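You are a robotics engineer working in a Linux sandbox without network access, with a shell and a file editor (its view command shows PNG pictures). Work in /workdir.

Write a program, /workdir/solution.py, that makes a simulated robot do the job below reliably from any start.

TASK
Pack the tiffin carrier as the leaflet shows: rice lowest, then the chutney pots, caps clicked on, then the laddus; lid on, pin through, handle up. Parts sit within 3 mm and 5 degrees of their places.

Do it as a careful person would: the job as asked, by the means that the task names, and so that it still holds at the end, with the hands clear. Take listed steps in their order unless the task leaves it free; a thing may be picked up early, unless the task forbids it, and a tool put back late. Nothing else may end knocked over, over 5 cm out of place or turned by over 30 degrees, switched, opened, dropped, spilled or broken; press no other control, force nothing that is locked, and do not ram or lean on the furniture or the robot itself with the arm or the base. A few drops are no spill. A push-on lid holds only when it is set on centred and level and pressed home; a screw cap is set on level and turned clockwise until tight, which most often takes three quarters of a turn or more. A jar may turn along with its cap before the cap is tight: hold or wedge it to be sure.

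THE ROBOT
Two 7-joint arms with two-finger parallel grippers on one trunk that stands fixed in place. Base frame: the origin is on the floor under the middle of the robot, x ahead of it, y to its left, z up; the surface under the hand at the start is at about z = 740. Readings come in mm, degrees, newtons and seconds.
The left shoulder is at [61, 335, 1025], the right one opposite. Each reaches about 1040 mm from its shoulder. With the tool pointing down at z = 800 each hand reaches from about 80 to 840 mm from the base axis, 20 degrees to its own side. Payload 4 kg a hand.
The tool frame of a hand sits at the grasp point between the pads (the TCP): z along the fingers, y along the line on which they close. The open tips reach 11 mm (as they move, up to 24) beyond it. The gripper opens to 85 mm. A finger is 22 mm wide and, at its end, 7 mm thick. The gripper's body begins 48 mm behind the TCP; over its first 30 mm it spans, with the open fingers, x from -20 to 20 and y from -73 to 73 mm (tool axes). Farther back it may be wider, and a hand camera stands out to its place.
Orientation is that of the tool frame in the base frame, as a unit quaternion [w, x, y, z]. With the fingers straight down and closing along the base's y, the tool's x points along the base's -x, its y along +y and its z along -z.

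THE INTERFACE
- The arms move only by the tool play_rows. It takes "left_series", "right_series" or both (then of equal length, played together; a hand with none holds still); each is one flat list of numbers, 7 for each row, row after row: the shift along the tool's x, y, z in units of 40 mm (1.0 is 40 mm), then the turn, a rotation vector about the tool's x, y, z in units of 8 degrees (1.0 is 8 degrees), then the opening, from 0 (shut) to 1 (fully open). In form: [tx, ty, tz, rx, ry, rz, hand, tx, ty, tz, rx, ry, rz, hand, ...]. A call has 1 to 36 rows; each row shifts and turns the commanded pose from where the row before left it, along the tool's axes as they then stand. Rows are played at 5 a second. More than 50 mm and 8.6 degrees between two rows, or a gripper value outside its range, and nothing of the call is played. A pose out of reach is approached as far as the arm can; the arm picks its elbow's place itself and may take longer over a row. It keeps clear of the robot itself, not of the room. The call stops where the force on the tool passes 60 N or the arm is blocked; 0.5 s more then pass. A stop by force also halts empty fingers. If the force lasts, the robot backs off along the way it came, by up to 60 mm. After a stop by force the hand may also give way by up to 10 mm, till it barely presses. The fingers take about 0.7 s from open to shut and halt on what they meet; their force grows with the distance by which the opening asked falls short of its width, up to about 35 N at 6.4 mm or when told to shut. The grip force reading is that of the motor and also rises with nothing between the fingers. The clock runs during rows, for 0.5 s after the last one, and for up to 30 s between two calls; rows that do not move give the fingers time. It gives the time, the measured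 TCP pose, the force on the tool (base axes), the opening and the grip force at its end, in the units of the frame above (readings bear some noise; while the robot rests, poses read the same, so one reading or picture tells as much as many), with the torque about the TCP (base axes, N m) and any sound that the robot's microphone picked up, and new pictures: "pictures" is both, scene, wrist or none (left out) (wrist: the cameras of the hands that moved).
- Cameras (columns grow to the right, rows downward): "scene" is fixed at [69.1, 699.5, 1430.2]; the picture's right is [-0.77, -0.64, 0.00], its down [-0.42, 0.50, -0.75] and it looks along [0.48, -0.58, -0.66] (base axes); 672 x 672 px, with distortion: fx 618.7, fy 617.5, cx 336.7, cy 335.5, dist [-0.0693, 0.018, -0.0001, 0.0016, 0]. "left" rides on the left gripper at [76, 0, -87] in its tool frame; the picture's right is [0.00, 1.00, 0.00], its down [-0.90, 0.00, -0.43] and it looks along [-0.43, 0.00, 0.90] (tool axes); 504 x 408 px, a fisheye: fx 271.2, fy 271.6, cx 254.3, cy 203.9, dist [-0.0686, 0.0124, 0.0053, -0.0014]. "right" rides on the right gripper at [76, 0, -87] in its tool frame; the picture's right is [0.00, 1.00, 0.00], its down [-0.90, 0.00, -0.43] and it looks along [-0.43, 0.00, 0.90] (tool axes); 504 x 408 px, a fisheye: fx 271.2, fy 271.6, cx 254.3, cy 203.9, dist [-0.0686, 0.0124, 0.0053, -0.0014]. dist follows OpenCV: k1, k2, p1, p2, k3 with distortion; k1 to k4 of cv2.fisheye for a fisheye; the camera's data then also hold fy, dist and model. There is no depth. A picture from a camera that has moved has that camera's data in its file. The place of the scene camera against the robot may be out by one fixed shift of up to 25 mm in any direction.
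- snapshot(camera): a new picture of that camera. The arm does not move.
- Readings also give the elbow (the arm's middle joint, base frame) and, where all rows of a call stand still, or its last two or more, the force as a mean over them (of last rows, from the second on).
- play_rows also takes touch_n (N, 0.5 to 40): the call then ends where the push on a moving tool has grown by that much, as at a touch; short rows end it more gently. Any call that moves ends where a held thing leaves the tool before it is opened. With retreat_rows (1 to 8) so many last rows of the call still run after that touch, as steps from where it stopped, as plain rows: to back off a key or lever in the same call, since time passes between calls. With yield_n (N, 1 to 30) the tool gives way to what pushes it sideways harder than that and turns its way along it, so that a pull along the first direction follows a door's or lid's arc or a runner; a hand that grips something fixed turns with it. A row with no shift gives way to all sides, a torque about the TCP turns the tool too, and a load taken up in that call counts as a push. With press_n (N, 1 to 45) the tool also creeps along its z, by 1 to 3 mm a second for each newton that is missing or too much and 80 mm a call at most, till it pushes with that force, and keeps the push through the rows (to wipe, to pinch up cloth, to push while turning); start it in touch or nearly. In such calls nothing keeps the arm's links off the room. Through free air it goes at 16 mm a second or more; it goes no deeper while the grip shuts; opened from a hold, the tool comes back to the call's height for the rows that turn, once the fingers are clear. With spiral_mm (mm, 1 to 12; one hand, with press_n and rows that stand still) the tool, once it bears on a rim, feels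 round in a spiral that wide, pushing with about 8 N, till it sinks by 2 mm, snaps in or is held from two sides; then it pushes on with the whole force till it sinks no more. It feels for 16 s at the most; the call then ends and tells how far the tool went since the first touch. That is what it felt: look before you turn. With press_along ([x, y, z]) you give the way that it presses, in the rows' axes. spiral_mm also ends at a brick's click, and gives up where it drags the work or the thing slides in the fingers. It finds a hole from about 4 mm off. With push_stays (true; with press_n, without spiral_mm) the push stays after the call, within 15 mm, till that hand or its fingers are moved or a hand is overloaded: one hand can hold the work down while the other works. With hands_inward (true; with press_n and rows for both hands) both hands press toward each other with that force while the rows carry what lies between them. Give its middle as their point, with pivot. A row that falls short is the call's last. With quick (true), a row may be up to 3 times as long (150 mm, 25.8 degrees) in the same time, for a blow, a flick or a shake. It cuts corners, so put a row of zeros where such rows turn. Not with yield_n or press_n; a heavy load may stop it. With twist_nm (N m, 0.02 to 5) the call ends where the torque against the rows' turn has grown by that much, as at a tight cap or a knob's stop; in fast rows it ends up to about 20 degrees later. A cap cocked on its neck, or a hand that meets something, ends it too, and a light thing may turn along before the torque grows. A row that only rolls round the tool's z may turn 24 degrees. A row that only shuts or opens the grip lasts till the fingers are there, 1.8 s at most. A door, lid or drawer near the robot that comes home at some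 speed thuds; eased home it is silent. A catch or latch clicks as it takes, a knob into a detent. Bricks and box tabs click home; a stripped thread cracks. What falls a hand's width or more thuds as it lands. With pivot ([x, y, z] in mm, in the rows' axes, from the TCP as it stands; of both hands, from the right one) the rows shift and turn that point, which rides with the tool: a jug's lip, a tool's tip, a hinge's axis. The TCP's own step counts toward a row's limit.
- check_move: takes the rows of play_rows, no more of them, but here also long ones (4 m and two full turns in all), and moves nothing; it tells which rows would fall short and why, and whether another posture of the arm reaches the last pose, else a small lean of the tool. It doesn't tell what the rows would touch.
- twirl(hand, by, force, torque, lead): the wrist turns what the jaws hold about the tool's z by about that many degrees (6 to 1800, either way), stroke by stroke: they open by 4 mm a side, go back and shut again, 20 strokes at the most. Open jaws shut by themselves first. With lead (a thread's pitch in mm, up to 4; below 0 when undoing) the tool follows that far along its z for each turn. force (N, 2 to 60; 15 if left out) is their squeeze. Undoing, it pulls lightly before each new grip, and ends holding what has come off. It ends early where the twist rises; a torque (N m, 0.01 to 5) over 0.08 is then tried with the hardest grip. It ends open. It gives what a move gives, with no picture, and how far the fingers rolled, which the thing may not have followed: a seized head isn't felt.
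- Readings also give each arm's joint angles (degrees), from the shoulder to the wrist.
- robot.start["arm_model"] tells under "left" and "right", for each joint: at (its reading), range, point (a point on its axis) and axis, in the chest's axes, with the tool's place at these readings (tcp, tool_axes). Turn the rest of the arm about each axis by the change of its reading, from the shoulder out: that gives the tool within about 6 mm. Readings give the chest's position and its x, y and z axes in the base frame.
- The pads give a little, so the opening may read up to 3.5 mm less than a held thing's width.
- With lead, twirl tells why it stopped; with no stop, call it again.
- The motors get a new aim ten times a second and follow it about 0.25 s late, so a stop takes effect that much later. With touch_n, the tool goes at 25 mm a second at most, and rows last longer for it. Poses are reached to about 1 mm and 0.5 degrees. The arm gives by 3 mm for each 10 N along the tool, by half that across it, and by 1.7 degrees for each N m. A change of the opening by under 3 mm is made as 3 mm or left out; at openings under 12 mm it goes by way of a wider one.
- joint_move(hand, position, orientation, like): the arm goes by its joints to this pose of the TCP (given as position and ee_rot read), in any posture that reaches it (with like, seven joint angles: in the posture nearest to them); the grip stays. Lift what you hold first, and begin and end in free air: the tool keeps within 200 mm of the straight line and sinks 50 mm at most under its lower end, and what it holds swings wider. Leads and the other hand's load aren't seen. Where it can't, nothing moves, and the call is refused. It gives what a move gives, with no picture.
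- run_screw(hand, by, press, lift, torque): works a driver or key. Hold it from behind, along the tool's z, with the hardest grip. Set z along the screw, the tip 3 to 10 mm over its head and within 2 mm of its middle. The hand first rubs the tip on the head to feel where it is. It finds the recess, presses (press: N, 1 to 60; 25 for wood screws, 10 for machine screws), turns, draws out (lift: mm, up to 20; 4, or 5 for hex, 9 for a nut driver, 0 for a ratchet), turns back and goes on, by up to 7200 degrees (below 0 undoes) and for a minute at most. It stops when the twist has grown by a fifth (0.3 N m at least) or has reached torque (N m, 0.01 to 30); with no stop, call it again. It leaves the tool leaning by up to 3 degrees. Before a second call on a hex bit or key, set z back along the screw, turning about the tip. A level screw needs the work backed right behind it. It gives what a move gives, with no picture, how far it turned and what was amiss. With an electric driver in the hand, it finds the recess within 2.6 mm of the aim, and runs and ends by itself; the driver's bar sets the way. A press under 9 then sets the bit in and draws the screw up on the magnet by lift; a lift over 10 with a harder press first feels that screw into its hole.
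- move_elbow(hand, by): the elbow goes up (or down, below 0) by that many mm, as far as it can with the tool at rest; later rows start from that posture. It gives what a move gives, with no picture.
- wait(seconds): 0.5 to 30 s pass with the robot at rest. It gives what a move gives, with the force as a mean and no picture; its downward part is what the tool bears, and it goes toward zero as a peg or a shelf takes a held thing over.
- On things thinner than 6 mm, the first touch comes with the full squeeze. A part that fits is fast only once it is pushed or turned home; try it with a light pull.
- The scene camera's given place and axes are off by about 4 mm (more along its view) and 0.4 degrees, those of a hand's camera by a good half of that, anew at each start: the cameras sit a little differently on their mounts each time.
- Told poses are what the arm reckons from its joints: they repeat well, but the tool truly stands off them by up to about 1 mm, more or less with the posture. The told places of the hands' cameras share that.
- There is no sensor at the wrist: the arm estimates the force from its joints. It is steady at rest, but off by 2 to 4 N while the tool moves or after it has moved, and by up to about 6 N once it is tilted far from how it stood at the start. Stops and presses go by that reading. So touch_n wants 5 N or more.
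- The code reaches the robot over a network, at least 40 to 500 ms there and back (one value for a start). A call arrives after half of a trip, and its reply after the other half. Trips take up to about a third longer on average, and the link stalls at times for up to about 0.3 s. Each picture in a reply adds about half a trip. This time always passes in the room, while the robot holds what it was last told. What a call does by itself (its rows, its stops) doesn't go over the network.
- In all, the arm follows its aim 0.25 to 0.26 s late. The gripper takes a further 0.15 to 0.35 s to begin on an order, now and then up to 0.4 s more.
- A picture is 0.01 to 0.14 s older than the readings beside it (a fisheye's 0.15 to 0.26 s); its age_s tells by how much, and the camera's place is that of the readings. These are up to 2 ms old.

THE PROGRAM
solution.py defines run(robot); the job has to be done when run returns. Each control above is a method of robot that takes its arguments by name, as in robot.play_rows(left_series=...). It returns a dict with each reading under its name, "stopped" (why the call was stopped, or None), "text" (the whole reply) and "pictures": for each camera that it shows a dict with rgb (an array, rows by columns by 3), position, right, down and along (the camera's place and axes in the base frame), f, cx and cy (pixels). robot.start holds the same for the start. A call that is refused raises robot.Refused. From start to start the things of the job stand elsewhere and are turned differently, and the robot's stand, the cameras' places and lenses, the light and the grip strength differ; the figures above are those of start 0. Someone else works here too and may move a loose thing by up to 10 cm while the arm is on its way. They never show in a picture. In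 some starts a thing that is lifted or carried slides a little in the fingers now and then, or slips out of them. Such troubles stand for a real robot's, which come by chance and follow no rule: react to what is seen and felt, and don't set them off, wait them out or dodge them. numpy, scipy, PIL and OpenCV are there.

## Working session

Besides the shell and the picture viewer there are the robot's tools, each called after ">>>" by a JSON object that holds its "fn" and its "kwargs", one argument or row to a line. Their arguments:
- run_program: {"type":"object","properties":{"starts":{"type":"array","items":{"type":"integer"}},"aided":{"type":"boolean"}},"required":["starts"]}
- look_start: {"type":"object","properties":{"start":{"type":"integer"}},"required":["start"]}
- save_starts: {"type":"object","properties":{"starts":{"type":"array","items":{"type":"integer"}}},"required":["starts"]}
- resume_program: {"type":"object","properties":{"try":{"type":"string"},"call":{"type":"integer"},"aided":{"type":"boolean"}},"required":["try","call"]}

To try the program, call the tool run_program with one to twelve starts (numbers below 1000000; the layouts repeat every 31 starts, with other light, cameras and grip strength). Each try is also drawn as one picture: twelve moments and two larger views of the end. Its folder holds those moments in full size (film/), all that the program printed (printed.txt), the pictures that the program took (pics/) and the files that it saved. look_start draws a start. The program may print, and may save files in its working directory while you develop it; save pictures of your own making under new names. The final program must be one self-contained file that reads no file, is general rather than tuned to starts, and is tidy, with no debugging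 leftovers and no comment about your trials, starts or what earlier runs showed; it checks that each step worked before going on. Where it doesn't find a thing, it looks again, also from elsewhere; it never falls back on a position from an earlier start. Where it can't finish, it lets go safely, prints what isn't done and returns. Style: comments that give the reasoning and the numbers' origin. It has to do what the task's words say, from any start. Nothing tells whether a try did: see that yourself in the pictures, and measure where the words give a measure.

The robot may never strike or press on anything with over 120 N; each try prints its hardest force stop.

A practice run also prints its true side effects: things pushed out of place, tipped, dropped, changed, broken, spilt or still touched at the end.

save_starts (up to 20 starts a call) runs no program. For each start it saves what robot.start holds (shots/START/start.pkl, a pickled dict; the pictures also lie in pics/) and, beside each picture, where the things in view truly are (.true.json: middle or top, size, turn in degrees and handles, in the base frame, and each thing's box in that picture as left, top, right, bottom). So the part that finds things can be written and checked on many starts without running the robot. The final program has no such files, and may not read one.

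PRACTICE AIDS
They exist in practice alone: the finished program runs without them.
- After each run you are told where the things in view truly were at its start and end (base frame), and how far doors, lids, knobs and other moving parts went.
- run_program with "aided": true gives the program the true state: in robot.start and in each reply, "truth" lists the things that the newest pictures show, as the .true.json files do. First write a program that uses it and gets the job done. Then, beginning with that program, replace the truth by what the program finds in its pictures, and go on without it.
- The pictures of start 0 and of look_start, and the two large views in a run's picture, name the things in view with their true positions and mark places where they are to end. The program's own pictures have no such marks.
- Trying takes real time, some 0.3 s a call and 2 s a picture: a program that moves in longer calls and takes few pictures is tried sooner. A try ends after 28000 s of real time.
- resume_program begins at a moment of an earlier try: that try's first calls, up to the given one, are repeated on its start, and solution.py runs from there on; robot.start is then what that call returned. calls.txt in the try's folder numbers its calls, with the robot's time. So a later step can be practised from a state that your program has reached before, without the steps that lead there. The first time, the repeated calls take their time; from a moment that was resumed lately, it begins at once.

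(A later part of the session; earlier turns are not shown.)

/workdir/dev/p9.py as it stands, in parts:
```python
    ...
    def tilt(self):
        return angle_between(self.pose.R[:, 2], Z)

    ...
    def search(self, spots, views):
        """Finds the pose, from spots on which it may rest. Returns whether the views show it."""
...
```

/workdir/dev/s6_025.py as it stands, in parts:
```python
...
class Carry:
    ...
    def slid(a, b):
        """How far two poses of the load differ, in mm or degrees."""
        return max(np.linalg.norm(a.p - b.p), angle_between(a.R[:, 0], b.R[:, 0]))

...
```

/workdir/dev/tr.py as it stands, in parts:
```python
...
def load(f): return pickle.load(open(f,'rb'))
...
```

```bash
cd /workdir/runs; cat > /tmp/rs.py <<'E'
import glob,re,sys
for f in sorted(glob.glob('/workdir/runs/0[3-6]*_start*/dev.txt')):
    run=f.split('/')[-2]
    if run[:3] not in ('033','035','036','037','051','062','065'): continue
    out=[];cur=None
    for l in open(f):
        m=re.match(r'#\d+ take\w* ([a-z ]+?) (\d*\.?\d*) ?(left|right) .*lean(\d+)',l)
        if m: cur=m[1]; lean=m[4]; first=True
        m=re.search(r'look load e\[\s*(\S+)\s+(\S+)\s+(\S+?)\s*\]( tilt(\d+))? w\S+ slid(\S+)',l)
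        if m and cur in sys.argv[1:] and first:
            first=False; out.append(f"{float(m[6])-float(m[3]):.0f}({float(m[6]):.0f})t{m[5] or 0}L{lean}")
    print(run,' '.join(out))
E
python3 /tmp/rs.py "rice tier" | tr '\n' ';'; echo; echo; python3 /tmp/rs.py tier lid | tr '\n' ';'
```

```text
033_start0 6(4)t1L0;033_start1 6(4)t1L0;033_start2 7(4)t1L0;033_start3 7(4)t1L0;033_start5 7(4)t1L0;033_start7 6(4)t1L0;035_start17 -1(0)t1L0;035_start19 -1(0)t1L0;035_start20 -1(0)t1L0;035_start21 ;035_start22 -1(0)t1L0;035_start23 -1(0)t1L0;036_start11 -1(0)t0L0;036_start12 -5(-4)t1L0;036_start24 1(0)t1L0;036_start27 -0(0)t1L0;036_start28 -2(0)t1L0;036_start29 ;037_start14 -1(0)t1L0;037_start16 -1(0)t1L0;037_start17 -1(0)t1L0;037_start21 -2(0)t1L0;037_start25 -0(0)t1L0;037_start29 -0(0)t1L25;051_start1037 -0(0)t1L0;051_start1135 -7(-10)t1L0 -1(-4)t1L0;051_start1232 -1(0)t1L0;051_start27 -1(0)t1L0;051_start28 -1(0)t1L0;051_start29 0(0)t1L25;062_start1135 -1(-4)t0L0;062_start1360 -2(0)t1L0;062_start1498 -0(0)t2L15;062_start19 -1(0)t1L0;062_start22 -2(0)t1L0;062_start27 -0(0)t1L0;065_start1738 -6(-10)t1L0 -6(-10)t1L0 -6(-9)t5L15 -18(0)t10L15;065_start1801 -1(0)t1L0;065_start1833 -1(0)t1L0;065_start1897 -1(0)t1L0;065_start421 -1(0)t1L0;065_start460 -1(0)t1L0;

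033_start0 1(0)t1L15;033_start1 -1(0)t1L0 -1(0)t1L0 9(9)t1L0 -0(0)t1L0;033_start2 -0(0)t1L0 6(4)t1L0;033_start3 0(0)t0L0 -1(0)t0L0 -0(0)t0L0;033_start5 -0(0)t1L15 0(3)t1L15 1(0)t1L15 -1(0)t1L0;033_start7 -2(0)t1L0 -0(0)t0L0 0(0)t0L0;035_start17 1(0)t1L15 0(0)t0L25;035_start19 1(0)t1L15 2(0)t0L0 -0(0)t0L0;035_start20 1(0)t0L0 -1(0)t0L0 -0(0)t0L0;035_start21 ;035_start22 -0(0)t1L0 -0(0)t0L0 -0(0)t0L0;035_start23 -1(0)t0L0 -0(0)t1L0 0(0)t0L0;036_start11 2(0)t0L15 1(0)t1L15 -0(0)t1L0;036_start12 -0(0)t0L0 -5(-6)t0L0 -0(0)t0L0;036_start24 0(0)t0L0 -0(0)t0L0 0(0)t0L0;036_start27 -0(0)t0L0 -1(0)t0L0 -1(0)t0L0 0(0)t1L15 -0(0)t1L15;036_start28 -0(0)t0L0 1(0)t1L25 -0(0)t0L0;036_start29 ;037_start14 -1(0)t1L0 0(0)t0L0 -1(0)t1L0 -0(0)t1L0;037_start16 1(0)t1L15 0(0)t1L15 0(0)t0L0;037_start17 1(0)t1L15 -0(0)t4L35 -1(0)t0L0;037_start21 -1(0)t0L0 0(0)t0L0 -1(0)t0L15;037_start25 -1(0)t0L0 -1(0)t0L0 -0(0)t0L0;037_start29 1(0)t1L25 1(0)t1L35 -0(0)t0L0 -0(0)t0L0 1(0)t0L0 0(0)t0L0 -0(0)t0L0 0(0)t0L0 -0(0)t1L0;051_start1037 0(0)t0L0 -0(0)t0L0 0(0)t0L0;051_start1135 0(0)t1L15 -0(0)t0L0 0(0)t0L0;051_start1232 -1(0)t1L0 -1(0)t1L0 -1(0)t1L0;051_start27 0(0)t1L0 -1(0)t0L0 -0(0)t0L15;051_start28 -0(0)t0L0 0(0)t0L15 -1(0)t0L0;051_start29 0(0)t1L25 1(0)t1L35 -0(0)t0L0;062_start1135 -0(0)t0L15 -0(0)t0L0 0(0)t0L0;062_start1360 -1(0)t0L0 -0(0)t0L0 -1(0)t0L15;062_start1498 0(0)t0L0 -2(0)t1L15 0(0)t0L0;062_start19 0(0)t1L15 0(0)t1L15 -0(0)t0L0;062_start22 0(0)t1L0 -7(-8)t1L0 -0(0)t0L0 -0(0)t1L0;062_start27 -1(0)t0L0 1(0)t0L0 -0(0)t0L15;065_start1738 ;065_start1801 -0(0)t0L0 -0(0)t0L0 -1(0)t1L0;065_start1833 1(0)t1L15 1(0)t1L15 0(0)t0L0;065_start1897 0(0)t0L0 -1(0)t0L0 0(0)t0L0;065_start421 -2(0)t0L0;065_start460 0(0)t0L0 -1(0)t0L0 -0(0)t0L0;
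```

```bash
cd /workdir/runs; awk '/^#350 /{f=1} f' 065_start421/dev.txt | grep -v "  fit " | cut -c1-170 | head -48; cd ../dev; cat m2.py; sed -n 182,248p s4.py; sed -n 284,302p s4.py
```

```text
#350   close w52.8 f31.0 off[-1.   0.   0.2]
#350   kept_low rows 20 low z60 end [ 751.6 -183.9 1020. ] 
#351 pack cap t=897
#352 TEXT ['heard: thud', 'stopped in row 21 (right hand): the held thing left the tool; the commanded pose is now the measured one']
#352 TROUBLE ['h', 'pack', 'sight_frame', 'travel'] h279 at[641.4 -85.7] the right arm was stopped in row 21 (right hand): the held thing left the tool
#352 put_down  t=902
#353 survey  t=903
#387   survey moved [] missing ['cap'] odd 5
#389   overview cam[ -2.   -0.6 385. ] yaw-89 lean20
#395   inspect 5 seen[0.1 0.4] TRUE cap off[-0.3  1.5] foot0.0 tilt0
#395   inspect 3 seen[-1.4 -0.3] TRUE red pot off[-0.7  0.8] foot0.0 tilt0
#395   inspect 4 seen[ 1.1 -0.7] TRUE white pot off[ 1.1 -0.3] foot0.0 tilt0
#395   examine cap [615.  -41.4] 4 Fallen s0.42 tilt=41 z102 e[ 0.9 -3.   6.4] tilt145
#395 TROUBLE ['run', 'run', 'run', 'take_stock'] h280 at[546.1 -90.9] the cap can't be stood upright
#395 put_down  t=988
#395 survey  t=988
#427   survey moved [] missing ['cap'] odd 5
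#429   overview cam[ -1.5   1.  384.4] yaw-89 lean20
#435   inspect 5 seen[0.5 0.8] TRUE cap off[-0.3  1.5] foot0.0 tilt0
#435   inspect 3 seen[-0.   1.4] TRUE red pot off[-0.7  0.8] foot0.0 tilt0
#435   inspect 4 seen[ 0.5 -0.9] TRUE white pot off[ 1.1 -0.3] foot0.0 tilt0
#435   examine cap [614.7 -41.1] 4 Fallen s0.42 tilt=42 z102 e[ 0.9 -3.2  5.8] tilt145
#435 TROUBLE ['run', 'run', 'run', 'take_stock'] h280 at[545.  -90.7] the cap can't be stood upright
#435 put_down  t=1106
#435 survey  t=1106
#467   survey moved [] missing ['cap'] odd 5
#469   overview cam[ -0.9   1.9 386.9] yaw-90 lean20
#475   inspect 5 seen[0.5 0.6] TRUE cap off[-0.3  1.5] foot0.0 tilt0
#475   inspect 3 seen[-1.   0.3] TRUE red pot off[-0.7  0.8] foot0.0 tilt0
#475   inspect 4 seen[ 0.1 -0.9] TRUE white pot off[ 1.1 -0.3] foot0.0 tilt0
#475   examine cap [615.  -41.5] 4 Fallen s0.43 tilt=41 z101 e[ 0.8 -3.5  5.1] tilt145
#475 TROUBLE ['run', 'run', 'run', 'take_stock'] h280 at[546.5 -91.2] the cap can't be stood upright
#475 put_down  t=1222
#475 survey  t=1222
#509   survey moved [] missing ['cap'] odd 5
#511   overview cam[ -0.9   2.1 386.4] yaw-90 lean20
#517   inspect 5 seen[0.5 0.5] TRUE cap off[-0.3  1.5] foot0.0 tilt0
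#517   inspect 3 seen[-1.   0.1] TRUE red pot off[-0.7  0.8] foot0.0 tilt0
#517   inspect 4 seen[ 0.8 -0.9] TRUE white pot off[ 1.1 -0.3] foot0.0 tilt0
#517   examine cap [614.7 -41.1] 4 Fallen s0.44 tilt=40 z103 e[ 0.9 -2.3  6.8] tilt145
#517 TROUBLE ['run', 'run', 'run', 'take_stock'] h280 at[546.  -89.7] the cap can't be stood upright
#517 put_down  t=1341
#517 survey  t=1341
#549   survey moved [] missing ['cap'] odd 5
#551   overview cam[ -1.9  -0.4 387. ] yaw-90 lean20
#557   inspect 5 seen[0.2 0.5] TRUE cap off[-0.3  1.5] foot0.0 tilt0
#557   inspect 3 seen[-1.4  0.3] TRUE red pot off[-0.7  0.8] foot0.0 tilt0
#557   inspect 4 seen[ 0.7 -0.7] TRUE white pot off[ 1.1 -0.3] foot0.0 tilt0
import sys,pickle,numpy as np,cv2
run=sys.argv[1]; ims=[]
for n in sys.argv[2:]:
    d=pickle.load(open(f'/workdir/runs/{run}/v{int(n):03d}.pkl','rb'))
    im=d['pic']['rgb'][...,::-1].copy(); cv2.putText(im,n,(5,20),0,0.7,(0,0,255),2); ims.append(im)
    for t in d['truth'] or []:
        if 'frame' in t['name']: print(n,'frame',np.round(t['centre']),t['yaw'],t.get('tilt'))
while len(ims)%3: ims.append(0*ims[0])
cv2.imwrite('/workdir/v/m.png',np.vstack([np.hstack(ims[i:i+3]) for i in range(0,len(ims),3)]))
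    def tint(self, views, colour, z):
        """How much of a colour the views show at a level across its axis."""
        return np.mean([v.sample(v.shares[colour], self.pose.out(polar(12, range(0, 360, 30), z))) for v in views] or 0)

    def credit(self, views):
        """A measure of how well the views show its top to be where its pose has it."""
        sides = {v: unit(self.pose.into(v.camera.p)) for v in views}
        if self.shape == "laddu":  # the ball is orange above its middle, the cup white below it
            points = self.pose.out(18 * GLOBE)
            return sum((GLOBE @ side - 0.3).clip(0) * v.sample(v.shown, points)
                       @ ((v.sample(v.tones, points)[:, 1] < -0.5) == (GLOBE[:, 2] > 0)) for v, side in sides.items())
        if self.shape == "pot" and 60 < self.tilt < 120:  # its foot mirrors the table
            return sum(-end * self.tint([v for v in views if end * sides[v][2] > 0.2], "table", end * self.half)
                       for end in (-1, 1))
        # In a pot's top and in a cap's foot, a floor's far edge shows 9 mm in. Its
        # strength is over 0.12 and 0.38; from the other end it is under 0.05 and 0.18.
        end, doubt, radius = (-1, 0.28, 25) if self.shape == "cap" else (1, 0.08, 21)
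        floor, found = ring(radius, end * (self.half - 9.3), 48), np.zeros(2)
        for v in (v for v in views if end * sides[v][2] > 0.2):
            total, count = evidence(floor[floor[:, :3] @ unit(flat(sides[v])) < -0.6 * radius], None, self.pose,
                                    [v], np.array(shifts(0.5 * end, *np.outer(range(-2, 4), self.pose.R[:, 2]))))
            found += total.max(), count
        return (found[0] - doubt * found[1]) / max(found[1], 1)

    def settled(self, yaw, tilt):
        """The thing at this place with its top tilted so; as it rests on the table, if it nearly does."""
        thing = Fallen(self.name, self.pose.p, yaw, min(self.rests, key=lambda rest: abs(rest - tilt)))
        if thing.on_table and abs(thing.tilt - tilt) < 18:
            thing.pose = thing.at(self.pose.p, yaw)
        else:
            thing = Fallen(self.name, self.pose.p, yaw, tilt)
        thing.strength = self.strength
        return thing


def examine(name, spots, views):
    """A small thing, however it lies, that the views show resting on one of the spots; or None."""
    is_ball, rough = name == "laddu", []
    moves = np.hstack([spots - spots.mean(0), 0 * spots])

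    def strengths(thing, *moves, **options):
        total, count = evidence(thing.outline, thing.kind.border, thing.pose, views, *moves, **options, hidden_too=True)
        return total / count

    ways = [(yaw, tilt) for tilt, step in ((0, 360), (22, 45), (45, 30), (68, 24), (90, 15)) for yaw in range(0, 360, step)]
    for way in ways[:1] if is_ball else ways:
        thing = Fallen(name, spots.mean(0), *way)
        thing.pose.p += thing.middle * Z
        found = strengths(thing, moves, grain=2)
        thing.pose.p += moves[found.argmax(), :3]
        rough.append((found.max(), thing))
    things = [thing for _, thing in sorted(rough, key=lambda r: -r[0])[:6]
              if thing.fit(views, shifts(5, X, Y, Z) + turns(12, X, Y) * (not is_ball))]
    best = max(things, key=strengths, default=None)
    if best is None or strengths(best) < best.sure:
        return None
    if is_ball and np.mean([v.sample(v.shares["orange"] * v.shown, best.pose.out(18 * GLOBE)) for v in views]) < 0.05:
        return None  # a small circle is found by chance too; of a laddu, at least a seventh shows orange
    tops = np.outer((1, -1), best.pose.R[:, 2])
    ways = product(range(0, 360, 10), best.rests) if is_ball else [(heading(top), angle_between(top, Z)) for top in tops]
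    thing = max((best.settled(*way) for way in ways), key=lambda t: t.credit(views))
    if thing.tilt or not thing.on_table:
        return thing
    upright = Thing(name, standing(at_height(thing.pose.p, TABLE)))
    return upright if thing.tint(views, upright.kind.colour, 5) > 0.4 and upright.refit(views, 4) else None


        return fit_outline(self.rim, None, self.pose, [view], shifts(4, X, Y))[1] > 0.28

    def holds(self, thing, place, view):
        """Where, in frame axes, a view from above shows a thing that is to stand near the place; or None."""
        thing.pose = self.pose @ standing(place, 180)
        if not (thing.in_view(view, 0.6) and thing.recheck(view)):
            return None
        if thing.shape == "lid" and view.sample(view.shares["orange"], thing.pose.out(polar(40, range(360)))).mean() > 0.2:
            return None  # the open tier's rim is like the lid's, but the laddus show in it
        # Shade and mirror images at the tier's wall shift the outlines by up to 1 mm along the radius.
        scale = {"pot": 0.97, "cap": 0.98, "laddu": 1.015}.get(thing.shape, 1)
        return self.pose.into(thing.pose.p) * (scale, scale, 1)

    def spots_inside(self):
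        """Where a small thing may rest in the top tier: on its floor, or on what is packed in it."""
        floor = FLOOR + PITCH * (self.stacked - 1) + TIER_FLOOR
        spots = np.vstack([level_grid((-56, -56), (56, 56), 4, floor + z).reshape(-1, 3) for z in range(0, 33, 8)])
        return self.pose.out(spots[np.linalg.norm(flat(spots), axis=1) < 58])
```

```bash
cd /workdir/dev; python3 - <<'E'
import pickle,cv2,numpy as np
ims=[]
for n in (389,391,393,395):
    d=pickle.load(open(f'/workdir/runs/065_start421/v{n}.pkl','rb')); im=d['pic']['rgb'][...,::-1]
    c=d['pic']; v=np.array([615,-41,830])-c['position']; x,y,z=v@c['right'],v@c['down'],v@c['along']
    u,w=int(254+271*x/z),int(204+271*y/z)
    ims.append(cv2.resize(im[w-85:w+85,u-85:u+85],(400,400),interpolation=cv2.INTER_CUBIC))
print([t for t in d['truth'] if 'cap' in t['name']])
cv2.imwrite('/workdir/v/m.png',np.hstack(ims))
E
```

```text
[{'name': 'blue pot cap', 'centre': [466.0, -62.0, 745.0], 'size': [53.0, 53.0, 11.0], 'yaw': 116.0, 'tilt': 0, 'foot_top_z': [740.0, 751.0]}, {'name': 'blue pot cap', 'centre': [643.0, -69.0, 836.0], 'size': [53.0, 53.0, 11.0], 'yaw': 118.0, 'tilt': 145, 'foot_top_z': [811.0, 861.0]}, {'name': 'blue pot cap', 'centre': [652.0, -40.0, 827.0], 'size': [53.0, 53.0, 11.0], 'yaw': -27.0, 'tilt': 0, 'foot_top_z': [821.0, 832.0]}]
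```

View /workdir/v/m.png

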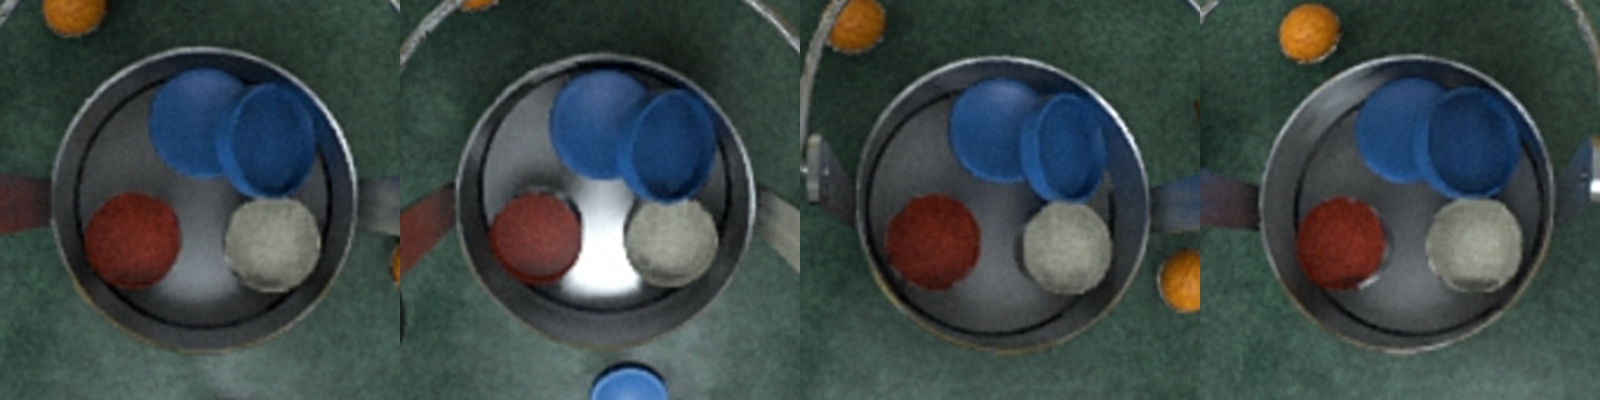

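```bash
cd /workdir/dev; wc -l s1.py s2.py s3.py s4.py s5.py s6.py; cat s5.py
```

```text
   208 s1.py
   221 s2.py
   269 s3.py
   500 s4.py
   435 s5.py
   821 s6.py
  2454 total


# ---------------------------------------------------------------- planning

Step = namedtuple("Step", "name place")                      # the place of the thing's foot, in frame axes
Hold = namedtuple("Hold", "tool opening width release")      # the tool's pose in the thing's axes; openings
Fitting = namedtuple("Fitting", "hold place entry")          # a way into the frame: from place + entry to place
Stand = namedtuple("Stand", "arm thing hold pose slant")     # a thing's pose at which an arm can take or leave it

POT_SLOTS = {"green pot": 90, "red pot": 210, "white pot": 330}  # as in the leaflet's view from above
STEPS = [Step("rice tier", FLOOR * Z), Step("tier", (FLOOR + PITCH) * Z),
         *(Step(name, polar(36.5, slot, FLOOR + PITCH + TIER_FLOOR)) for name, slot in POT_SLOTS.items()),
         *(Step("cap", polar(36.5, slot, FLOOR + PITCH + TIER_FLOOR + CAP_SEAT)) for slot in POT_SLOTS.values()),
         Step("tier", (FLOOR + 2 * PITCH) * Z),
         *(Step("laddu", polar(40, slot, FLOOR + 2 * PITCH + TIER_FLOOR)) for slot in (45, 135, 225, 315)),
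         Step("lid", (FLOOR + 3 * PITCH) * Z), Step("pin", np.array([91.5, 0, HOLE_Z]))]
PIN_STEP = len(STEPS) - 1

# The point that the pads close on, how far it lies behind their tips, the
# opening on the way in, the thing's width there, and the opening to let go.
GRIPS = {"tier": ((0, 67.3, 42), 13, 26, 3.5, 18), "lid": ((0, 0, 25), 8, 50, 27, 45),
         "pot": ((0, 0, 22), 7, 64, 46, 51), "cap": ((0, 0, 8), 3.6, 72, 52.5, 58),
         "laddu": ((0, 0, 20), 8, 60, 39, 46), "frame": ((UPRIGHT_X, -15, 188), 13, 24, 3, 20)}
PAD = 11.0  # half a pad's width
LOW = 6.0   # what could roll off the table if it fell is carried this high, where the way is clear


def make_hold(point, R, depth, opening, width, release, floor=1.2):
    """The hold is raised as far as it takes to keep the fingers above a floor."""
    tool = tips_at(point + depth * R[:, 2], R, width)
    lowest = tool.out(hand_balls(round(width))[:, :3])[:, 2].min()
    return Hold(tool.moved(max(floor - lowest, 0) * Z), opening, width, release)


def round_hold(name, lean, side=1):
    point, *sizes = GRIPS[name.split()[-1]]
    floor = 34 if name == "rice tier" else 1.2  # the rice comes up to 31 mm
    return make_hold(np.multiply(point, (1, side, 1)), pointing_down(0, lean), *sizes, floor)


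def pin_hold(pin, along, yaw, lean, roll=0):
    """A hold on the head or, further along, on the shaft; the roll is about the pin."""
    pose, depth = pin.pose.moved(-TABLE * Z), 4 if pin.is_flat else 7  # a propped pin's height is 2 mm in doubt
    sizes = (30, 16.6, 28) if along < 12 else (15, 4.6, 15)
    R = turn(Z, pose.yaw) @ turn(X, roll) @ pointing_down(yaw, lean)
    # A rolled hand only gets past the shaft's middle if its lower finger bears on the table.
    hold = make_hold(pose.out(along * X), R, depth, *sizes, floor=-1 if roll else 1.2)
    return hold._replace(tool=pose.inverse() @ hold.tool)


def stray_hold(thing, yaw, lean=0, aside=0, depth=8, slack=18):
    """A hold across a fallen thing's diameter or its ends, with the tips below its middle; or None."""
    pose, R = thing.pose.lifted_to(thing.middle), pointing_down(thing.yaw + yaw, lean)
    endwise = abs(R[:, 1] @ pose.R[:, 2]) * (thing.shape != "laddu")
    if not 0.25 < endwise < 0.97:  # within 14 degrees, the jaws turn it square to them
        width = 2 * thing.half if endwise > 0.5 else GRIPS[thing.shape][3]
        hold = make_hold(pose.p + aside * R[:, 0], R, depth, width + slack, width, width + slack)
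        return hold._replace(tool=pose.inverse() @ hold.tool)


def table_holds(thing):
    """Holds for moving a thing about on the table, the surest first."""
    shape = thing.shape
    if isinstance(thing, Fallen):
        # It may lie anyhow in a tier, where there is little room, so a wide sample of holds is tried.
        sample = np.random.default_rng().uniform((0, -35, -8, 4, 7), (360, 25, 8, 9, 18), (1000, 5))
        return filter(None, (stray_hold(thing, *way) for way in chain(product((0, 180, 90, 270), (0, -15)), sample)))
    if shape == "frame":
        # An upright's faces are pinched beside the handle's hinge.
        point, *sizes = GRIPS[shape]
        return [make_hold(np.add(np.multiply(point, (x, 1, 1)), 0.2 * lean * Y), turn(X, lean) @ pointing_down(yaw), *sizes)
                for lean in (0, 20) for x in (1, -1) for yaw in (90, 270)]
    if shape == "pin":
        # A pin that lies far off and across the arm can only be reached with a roll. The head is too thick for any,
        # and the shaft gets lower towards the tip; these limits leave the tips 2 mm past its middle.
        most = {0: 0, 36: 35, 75: 25, 120: 15}
        ways = [way for way in product(most, (0, 15, -15, 28, -28, 40, -40, -48), range(-35, 40, 5))
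                if abs(way[2]) <= most[way[0]]]
        ways.sort(key=lambda way: way[0] / 3 + abs(way[1]) / 2 + 2 * abs(way[2]))
        return [pin_hold(thing, along, yaw, lean, roll) for along, lean, roll in ways for yaw in (0, 180)]
    return [round_hold(thing.name, lean, side) for lean in (0, -15, -25, 15, -35, 25, -42)
            for side in ((1, -1) if shape == "tier" else (1,))]


def strokes(stand):
    """Pairs of tool poses between which the hand turns a fallen thing from one way of resting to the next.

    Near the table the hand can lean from -50 to 40 degrees. What lies upside
    down needs all of that; otherwise, after 60 degrees a thing falls the rest.
    """
    thing, p, across = stand.thing, stand.pose.p, stand.pose.R[:, 1]
    tilt, yaw = thing.tilt, heading(across) - 90
    while tilt:
        rest = min(rest for rest in thing.rests if rest >= tilt - 90)
        by = min(tilt - rest, 90 if thing.tilt == 180 else 60)
        before, after = (Fallen(thing.name, p, yaw, t).at(p, yaw) for t in (tilt, tilt - by))
        R = turn(across, by / 2) @ stand.pose.R @ stand.hold.tool.R
        # Leaning pads reach 16 mm below their middle, which is kept 17 mm from a face that is down.
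        pads = before.out(max(17 - thing.half, 0) * (-Z if rest else Z))
        start = tips_at(pads + PAD * R[:, 2], R, stand.hold.width)
        yield start, after @ before.inverse() @ start
        tilt = rest


def fittings(step):
    """The ways to bring the step's thing to its place, the roomiest first.

    They were found by testing the hand's shape against the frame, the tier
    and the neighbours; each leaves 3 mm or more. Fingers close along the
    tier's wall, and the wrist leans to the middle to miss the uprights.
    """
    shape, slot = step.name.split()[-1], heading(step.place)
    if shape == "pin":
        # The lean keeps the hand behind the head and off the upright.
        entry = (UPRIGHT_X + 14 + PIN_TIP - step.place[0]) * X
        return [Fitting(pin_hold(Pin("pin", Pin.lying(Z, 0)), -4, 0, 30), standing(step.place, 180), entry)]
    if shape == "tier":
        # Held on the side away from the handle, with the camera towards one upright or the other.
        ways = [(90 + side * (90 - yaw), lean, side) for side in (-1, 1)
                for yaw, lean in ((12, 0), (-8, -15), (-15, -25), (22, 15), (-28, -35), (25, 25))]
    elif shape == "lid":
        # Jaws that close along the line of the uprights centre it between them, where it has 2.5 mm a side.
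        ways = [(yaw, lean, 1) for lean in (0, -15, -25, -35) for yaw in (270, 90, 225, 315, 45, 135, 0, 180)]
    elif shape == "laddu":
        skew = -8 * np.sign(step.place[0] * step.place[1])
        ways = [(slot + 180 + skew / 2, -20, 1), (slot + 180 + skew, -11, 1), (slot + skew, 11, 1)]
    elif step.place[1] > 0:
        ways = [(slot, 6, 1), (slot + 180, -15, 1), (slot + 180, -25, 1)]
    else:
        ways = [(slot + 180, lean, 1) for lean in (-15, -10, -22)]
    return [Fitting(round_hold(step.name, lean, side), standing(step.place, yaw), (FRAME_TOP + 10 - step.place[2]) * Z)
            for yaw, lean, side in ways]


FITTINGS = [fittings(step) for step in STEPS]


def fitting_ease(arm, frame_pose, fitting):
    tool = fitting.place @ fitting.hold.tool
    return min(arm.ease(frame_pose @ tool), arm.ease(frame_pose @ tool.moved(fitting.entry)))


def handle_grasp(frame_pose, R, raised):
    """The pads hold the handle's 11 mm grip 9 mm behind their tips."""
    return frame_pose @ tips_at(handle_line([90], raised)[0] + 9 * R[:, 2], R, 11)


def handle_ways(arms, frame_pose):
    """Arms and tool axes (in frame axes) that can swing the handle up, the most upright first."""
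    for (roll, lean), arm, yaw in product(((0, 0), (20, 0), (-20, 0), (0, 20), (0, -20)), arms, (0, 180)):
        R = turn(X, roll) @ pointing_down(yaw, lean)
        if all(arm.ease(handle_grasp(frame_pose, R, raised).moved(over * Z)) > 1
               for raised, over in ((FOLDED, 0), (FOLDED, 45), (40, 0), (RAISED, 20))):
            yield arm, R


class Scene:
    """What stands on the table, and where the arms can take and leave things."""

    def __init__(self, table, things, arms, setbacks, touches):
        self.table, self.arms, self.fresh = table, arms, True
        self.setbacks = setbacks  # how often the present step has failed
        self.touches = touches    # tool poses at which the hand has met something unforeseen in that step
        self.frame = next(t for t in things if t.name == "frame")
        self.loose = [t for t in things if t is not self.frame]
        self.goal = None  # the frame's pose to be, while it has yet to be put there
        self.fixtures = [posts for posts in (table.rest_posts(things), table.leaflet_posts()) if len(posts)]
        self.odd = []     # places where something small lies that is not known yet
        self.inside = []  # the small things that are packed in the top tier
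        self.give = 0     # how far the fingers may shove those, to get at a stray among them

    def obstacles(self, *but):
        inside = [t.posts() - (0, 0, self.give, self.give) for t in self.inside]
        return self.fixtures + inside + [t.posts() for t in (self.frame, *self.loose) if t not in but]

    def mark_odd_spots(self):
        spots = self.table.spots(KINDS["white pot"]._replace(count=30, colour=None), 24)
        self.odd = [p for p, _ in spots if clearance(np.array([(*p, 0)]), self.obstacles()) > 10][:5]

    def spots_around(self, p, reach):
        """Where near a place a small thing may rest: on the table, or up on something low."""
        spots = np.vstack([level_grid(p - reach, p + reach, 4, TABLE + z).reshape(-1, 3) for z in (0, 8)])
        posts = np.vstack([t.posts() for t in (self.frame, *self.loose)])
        return spots[(cdist(spots[:, :2], posts[:, :2]) > posts[:, 3]).all(1)]

    def check_around(self, thing, view):
        """A neighbour that has left its place may now stand in the hand's way."""
        for other in () if self.fresh else self.loose:
            if other is not thing and apart(other.pose.p, thing.pose.p) < 170 + other.kind.radius \
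                    and other.in_view(view, 0.6) and not other.refit([view], 4):
                inside = other.pose.out(other.outline[:, :3] * (0.7, 0.7, 1))
                if view.sample(view.shares["table"], inside).mean() > 0.2:
                    raise Trouble(f"the {other.name} has been moved")

    def top(self, thing):
        """The TCP's height for carrying. The frame need only clear the tiers; rice hangs lower; the pin may droop."""
        return {"frame": TABLE + 272, "rice tier": CRUISE + 8, "pin": TABLE + 310}.get(thing.name, CRUISE)

    def least_room(self, thing):
        """The obstacles' shapes have some margin of their own."""
        return 0.5 if self.setbacks > 3 or isinstance(thing, Fallen) else 3

    def room(self, stand, obstacles):
        """The least gap on the way up from a stand. What the load starts on or beside doesn't count."""
        arm, thing, hold = stand[:3]
        load = placed(hold.tool.inverse(), thing.underside())
        least = 20
        if isinstance(thing, Fallen):  # the jaws must not close on a tier's wall as well
            between = [(0, y * hold.opening, tip_reach(hold.width), 1) for y in np.linspace(-0.5, 0.5, 30)]
            least = min(least, clearance(placed(stand.pose @ hold.tool, np.array(between)), obstacles))
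        for n, pose in enumerate(arm.ascent(stand.pose @ hold.tool, stand.slant, self.top(thing))):
            least = min(least, clearance(arm.balls(pose, hold.opening), obstacles))
            if any(difference(pose, touch) < 13 for touch in self.touches):  # the poses lie 25 mm apart
                return 0
            if n > 2:
                least = min(least, clearance(placed(pose, load), obstacles) + 2)
            if least < self.least_room(thing):
                break
        return least

    def rising_places(self, obstacles, here, there, radius):
        """Pairs of a cost and a place to which a load may be carried low on its way from here to there.

        The way left to go on high counts; more so the way over other things, and what a place lacks of 200 mm
        from the table's edge or the end of the arms' reach. It should be free, and 130 mm off the frame.
        """
        places = flat(np.vstack([there, here, *self.table.grid[::7, ::7]])) + here[2] * Z
        tracks = self.table.cells(here + np.linspace(0, 1, 30)[:, None, None] * (places - here))
        over = self.gaps(obstacles)[tracks] < radius + 5
        marks = [here, there, self.frame.pose.p, *(arm.shoulder for arm in self.arms)]
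        low, high, from_frame, *reach = cdist(flat(marks), flat(places))
        inside = np.minimum(self.gaps([])[tracks][-1], 870 - np.min(reach, 0))
        cost = high + (0.1 + 4 * over.mean(0)) * low + 2 * np.maximum(200 - inside, 0)
        return zip(cost + 200 * (over[-1] | (from_frame < radius + 130)), places)

    def kept_low(self, stand, way, goal):
        """Changes a load's way up so that it first goes towards its goal, as what falls from on high rolls far."""
        arm, thing, hold = stand[:3]
        load, obstacles = placed(hold.tool.inverse(), thing.underside()), self.obstacles(thing)
        middle = load[:, :3].mean(0)

        def clear(poses):
            return all(arm.ease(pose) > -1 and clearance(np.vstack([arm.balls(pose, hold.opening), placed(pose, load)]),
                                                         obstacles) > 15 for pose in poses)

        # The fifth pose is 60 mm up, above all loose things. The pin, which may droop, goes 50 mm higher.
        first = next((n for n in range(6 if thing.shape == "pin" else 4, len(way)) if clear([way[n]])), len(way) - 1)
        start, there = way[first], goal.out(middle)
        places = self.rising_places(obstacles, start.out(middle), there, cdist([middle], load[:, :3]).max())
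        turns = (0, goal.R), (np.linalg.norm(turn_vector(start.R.T @ goal.R)), start.R)  # a degree left counts as a mm
        for (_, place), (_, R) in sorted(product(places, turns), key=lambda pair: pair[0][0] + pair[1][0])[:300]:
            end = Pose(place - R @ middle, R)
            rise = arm.ascent(end, top=self.top(thing)) if apart(place, there) > 1 else [end]
            if apart(rise[-1].p, end.p) < 40 and clear(rise) and clear(arm.crossing(start, end)):
                return way[:first + 1] + arm.crossing(start, end) + rise[1:]
        return way

    def best_stand(self, stands, enough=12):
        """The first of the stands with enough room, else the roomiest that will do, else None."""
        best, most = None, 0
        for stand in stands:
            for slant in (False, True)[:1 + (stand.hold.tool.R[2, 2] > -0.99)]:
                room = self.room(stand._replace(slant=slant), self.obstacles(stand.thing))
                if room > max(most, self.least_room(stand.thing)):
                    best, most = stand._replace(slant=slant), room + 1
                if room >= enough:
                    return best
        return best

    @staticmethod
    def stands(arm, thing, hold, pose, least=1):
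        """The stands within reach for a thing at a pose, the easiest first. Round things may be taken from any side."""
        poses = [standing(pose.p, yaw) for yaw in range(0, 360, 12)] if thing.is_round else [pose]
        rated = [(arm.ease(pose @ hold.tool), n) for n, pose in enumerate(poses)]
        return [Stand(arm, thing, hold, poses[n], False) for ease, n in sorted(rated, reverse=True) if ease > least]

    def in_turn(self, ways):
        """After every second setback, the next of the ways comes first."""
        first = self.setbacks // 2 % len(ways)
        return ways[first:] + ways[:first]

    def usable(self, number):
        return [(arm, fitting) for fitting in self.in_turn(FITTINGS[number]) for arm in self.arms
                if fitting_ease(arm, self.goal or self.frame.pose, fitting) > 0]

    def direct_way(self, number, places):
        """A stand at one of the places (thing, pose) and a fitting that go together, or None."""
        options = [(fitting, stand) for arm, fitting in self.usable(number)
                   for thing, pose in places for stand in self.stands(arm, thing, fitting.hold, pose)]
        stand = self.best_stand(stand for _, stand in options)
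        return stand and (stand, next(f for f, s in options if s.hold is stand.hold))

    def gaps(self, obstacles):
        """For each cell of the table's map, its distance to the nearest obstacle or edge."""
        free = self.table.on_table.copy()
        for x, y, _, radius in chain(*obstacles):
            row, column = self.table.cells(np.array([x, y]))
            cv2.circle(free, (int(column), int(row)), int(radius / self.table.STEP), 0, -1)
        return cv2.distanceTransform(free, cv2.DIST_L2, 5) * self.table.STEP

    def free_poses(self, thing, arms, kept=()):
        """Poses for the thing on free table, roomy ones in the arms' easy reach first."""
        # The hand needs 150 mm round the frame's middle.
        frame = np.array([(*pose.p, 150) for pose in (self.frame.pose, self.goal) if pose])
        gaps = self.gaps([*self.obstacles(thing), frame, [(*p, 30) for p in self.odd], *kept])
        points, rated = self.table.grid[::7, ::7][gaps[::7, ::7] > thing.kind.radius + 12], []
        inside = np.minimum(self.gaps([])[self.table.cells(points)], 130)  # from the edge, what falls could roll off
        stretch = np.max([np.abs(np.linalg.norm(flat(points - arm.shoulder), axis=1) - 500) for arm in arms], 0)
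        liking = inside / 4 - stretch / 8 - np.linalg.norm(points - self.frame.pose.p, axis=1) / 100
        for yaw in (0,) if thing.is_round else range(0, 360, 30):
            balls = placed(thing.at(0 * Z, yaw), thing.underside())
            gap = (gaps[self.table.cells(points[:, None] + balls[:, :3])] - balls[:, 3]).min(1)
            rated += [(min(g, 50) + like, p, yaw) for like, p, g in zip(liking, points, gap) if g > 12]
        rated.sort(key=lambda r: -r[0])
        return (thing.at(p, yaw) for _, p, yaw in rated)

    def free_stand(self, arm, thing, hold, kept=(), then=None):
        """Where the arm can leave a thing that it holds, fit for the step `then` or for turning it upright; or None."""
        lying = isinstance(thing, Fallen) and thing.tilt in thing.rests[1:]
        packers = [packer for packer, _ in self.usable(then)] if then is not None else []
        for pose in islice(self.free_poses(thing, [arm] + packers[:arm not in packers], kept), 1500):
            stand = self.best_stand(self.stands(arm, thing, hold, pose)[:5])
            if stand and (not lying or self.turning_stand(thing, pose, 5)) \
                    and (then is None or self.direct_way(then, [(thing, pose)])):
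                return stand

    def any_stand(self, thing, eases=(1, -3)):
        """A stand to take the thing at all, if need be near the arm's true limits, which lie at an ease of -6."""
        for least in eases:
            stand = self.best_stand((stand for hold in table_holds(thing) for arm in self.in_turn(self.arms)
                                     for stand in self.stands(arm, thing, hold, thing.pose, least)), enough=8)
            if stand:
                return stand

    def is_clear(self, stand, poses, spare=0):
        """Whether the stand's arm has reach and room at all of the tool poses."""
        arm, thing, hold = stand[:3]
        return all(arm.ease(pose) > spare for pose in poses) \
            and all(clearance(arm.balls(pose, hold.opening), self.obstacles(thing)) > 4 + 2 * spare for pose in poses)

    def turning_stand(self, thing, pose, spare=0):
        """A stand at which an arm can turn a fallen thing upright where it lies, or None."""
        if thing.tilt not in thing.rests[1:] or pose.p[2] > TABLE + thing.middle + 1:
            return None
        if thing.tilt == 180:
            poses, leans = [thing.at(pose.p, yaw) for yaw in range(0, 360, 15)], (-5,)
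        else:
            poses, leans = [pose], (-5, -20, 10)
        holds = [stray_hold(thing, yaw, lean) for lean in leans for yaw in (0, 180)]
        for hold, arm, pose in product(holds, self.in_turn(self.arms), poses):
            stand, ends = Stand(arm, thing, hold, pose, False), []
            if arm.ease(pose @ hold.tool) > spare:
                ends = list(chain(*strokes(stand)))
            if ends and self.is_clear(stand, ends, spare) and self.is_clear(stand, arm.ascent(ends[-1])[1::3], -1) \
                    and self.best_stand([stand]):
                return stand

    def low_way(self, take):
        """The nearest stand for turning a fallen thing upright that it can be taken to just off the table, or None."""
        arm, thing, hold = take[:3]
        load = placed(hold.tool.inverse(), thing.underside())
        for pose in sorted(self.free_poses(thing, [arm]), key=lambda pose: apart(pose.p, thing.pose.p))[:2000]:
            if arm.ease(pose @ hold.tool) > 1 and self.turning_stand(thing, pose, 5):
                path = arm.legs([(p @ hold.tool).moved(LOW * Z) for p in (take.pose, pose)], 15)
                leave = self.best_stand(self.stands(arm, thing, hold, pose))
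                if leave and self.is_clear(take, path, -1) \
                        and all(clearance(placed(p, load), self.obstacles(thing)) > 0 for p in path):
                    return leave

    def way_aside(self, thing, kept=(), then=None):
        """Stands to take a thing and to leave it on free table, or None."""
        take = self.any_stand(thing)
        leave = take and self.free_stand(take.arm, thing, take.hold, kept, then)
        return leave and (take, leave)

    def way_down(self, pin):
        """Stands to take a pin that is caught on the frame and to lay it on the table, or None."""
        # Only a hand that is within 25 degrees of square to the pin can lay it flat.
        for hold, arm in product((hold for hold in table_holds(pin) if hold.tool.R[2, 2] < -0.9), self.arms):
            take, tool = Stand(arm, pin, hold, pin.pose, False), pin.pose @ hold.tool
            if self.is_clear(take, [tool, tool.moved(pin.way_out(self.frame))]) and self.best_stand([take]):
                leave = self.free_stand(arm, pin, hold)
                if leave:
                    return take, leave

    def suits(self, frame_pose, least):
        """Whether all steps can be done with the frame there, each by the arm on its things' side."""
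        for step, ways in zip(STEPS, FITTINGS):
            alike = [t.pose.p for t in self.loose if t.is_big == (KINDS[step.name].radius > 50)] or [frame_pose.p]
            arm = min(self.arms, key=lambda a: apart(a.shoulder, np.mean(alike, 0)))
            if not any(fitting_ease(arm, frame_pose, fitting) > least for fitting in ways):
                return False
        return any(handle_ways(self.arms, frame_pose))

    def in_the_way(self, p):
        return [t for t in self.loose if clearance(np.array([(*p, 71)]), [t.posts()]) < 12]

    def shuts_in(self, frame_pose, things):
        """Whether the filled frame at a pose would keep the hands from one of the things, as beside the leaflet."""
        alone = copy(self)
        alone.frame, alone.loose = Frame("frame", frame_pose, 3), []
        alone.fixtures = self.fixtures + [alone.frame.posts() + (0, 0, 6, 6)]
        return any(apart(t.pose.p, frame_pose.p) < 220 and not alone.any_stand(t, (2,)) for t in things)

    def frame_goal(self):
        """The pose for the frame that suits all steps and takes the least work."""
        stuck = [thing.posts() + (0, 0, 0, 6) for thing in self.loose if not self.any_stand(thing)]
        here, gaps = self.frame.pose, self.gaps(self.fixtures + stuck)
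        points = np.vstack([here.p, self.table.grid[::5, ::5][gaps[::5, ::5] > 78]])
        cost = np.linalg.norm(points - here.p, axis=1) / 100
        for thing in self.loose:
            posts = thing.posts()
            gap = (cdist(points[:, :2], posts[:, :2]) - posts[:, 3]).min(1) - 71
            # Things in the way must be moved first, and near ones are hard to take.
            cost += (gap < 12) * (6 if thing.is_big else 3) + np.clip((60 - gap) / 30, 0, 1.6)
        yaws = here.yaw + np.array(sorted(range(-180, 180, 10), key=abs))
        for p in points[np.argsort(cost)]:
            # No fitting for the slots nearest to the arm reaches further than 660 mm.
            if min(apart(p, arm.shoulder) for arm in self.arms) < 660:
                staying = [t for t in self.loose if t not in self.in_the_way(p)]
                for pose in islice((standing(p, yaw) for yaw in yaws if self.suits(standing(p, yaw), 4)), 0, None, 3):
                    if not self.shuts_in(pose, staying):
                        return pose
        raise Trouble("there is no place for the frame within reach")

    def frame_way(self, goal):
        """Stands to take the frame and leave it at the goal, or turned as near to that as one hold allows."""
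        takes = [self.best_stand(self.stands(arm, self.frame, hold, self.frame.pose))
                 for hold in table_holds(self.frame) for arm in self.arms]
        for short in sorted(range(-150, 180, 30), key=abs):
            for take in filter(None, takes):
                leave = self.best_stand(self.stands(take.arm, self.frame, take.hold, standing(goal.p, goal.yaw + short)))
                if leave:
                    return take, leave
        raise Trouble("the frame can't be reached")
```

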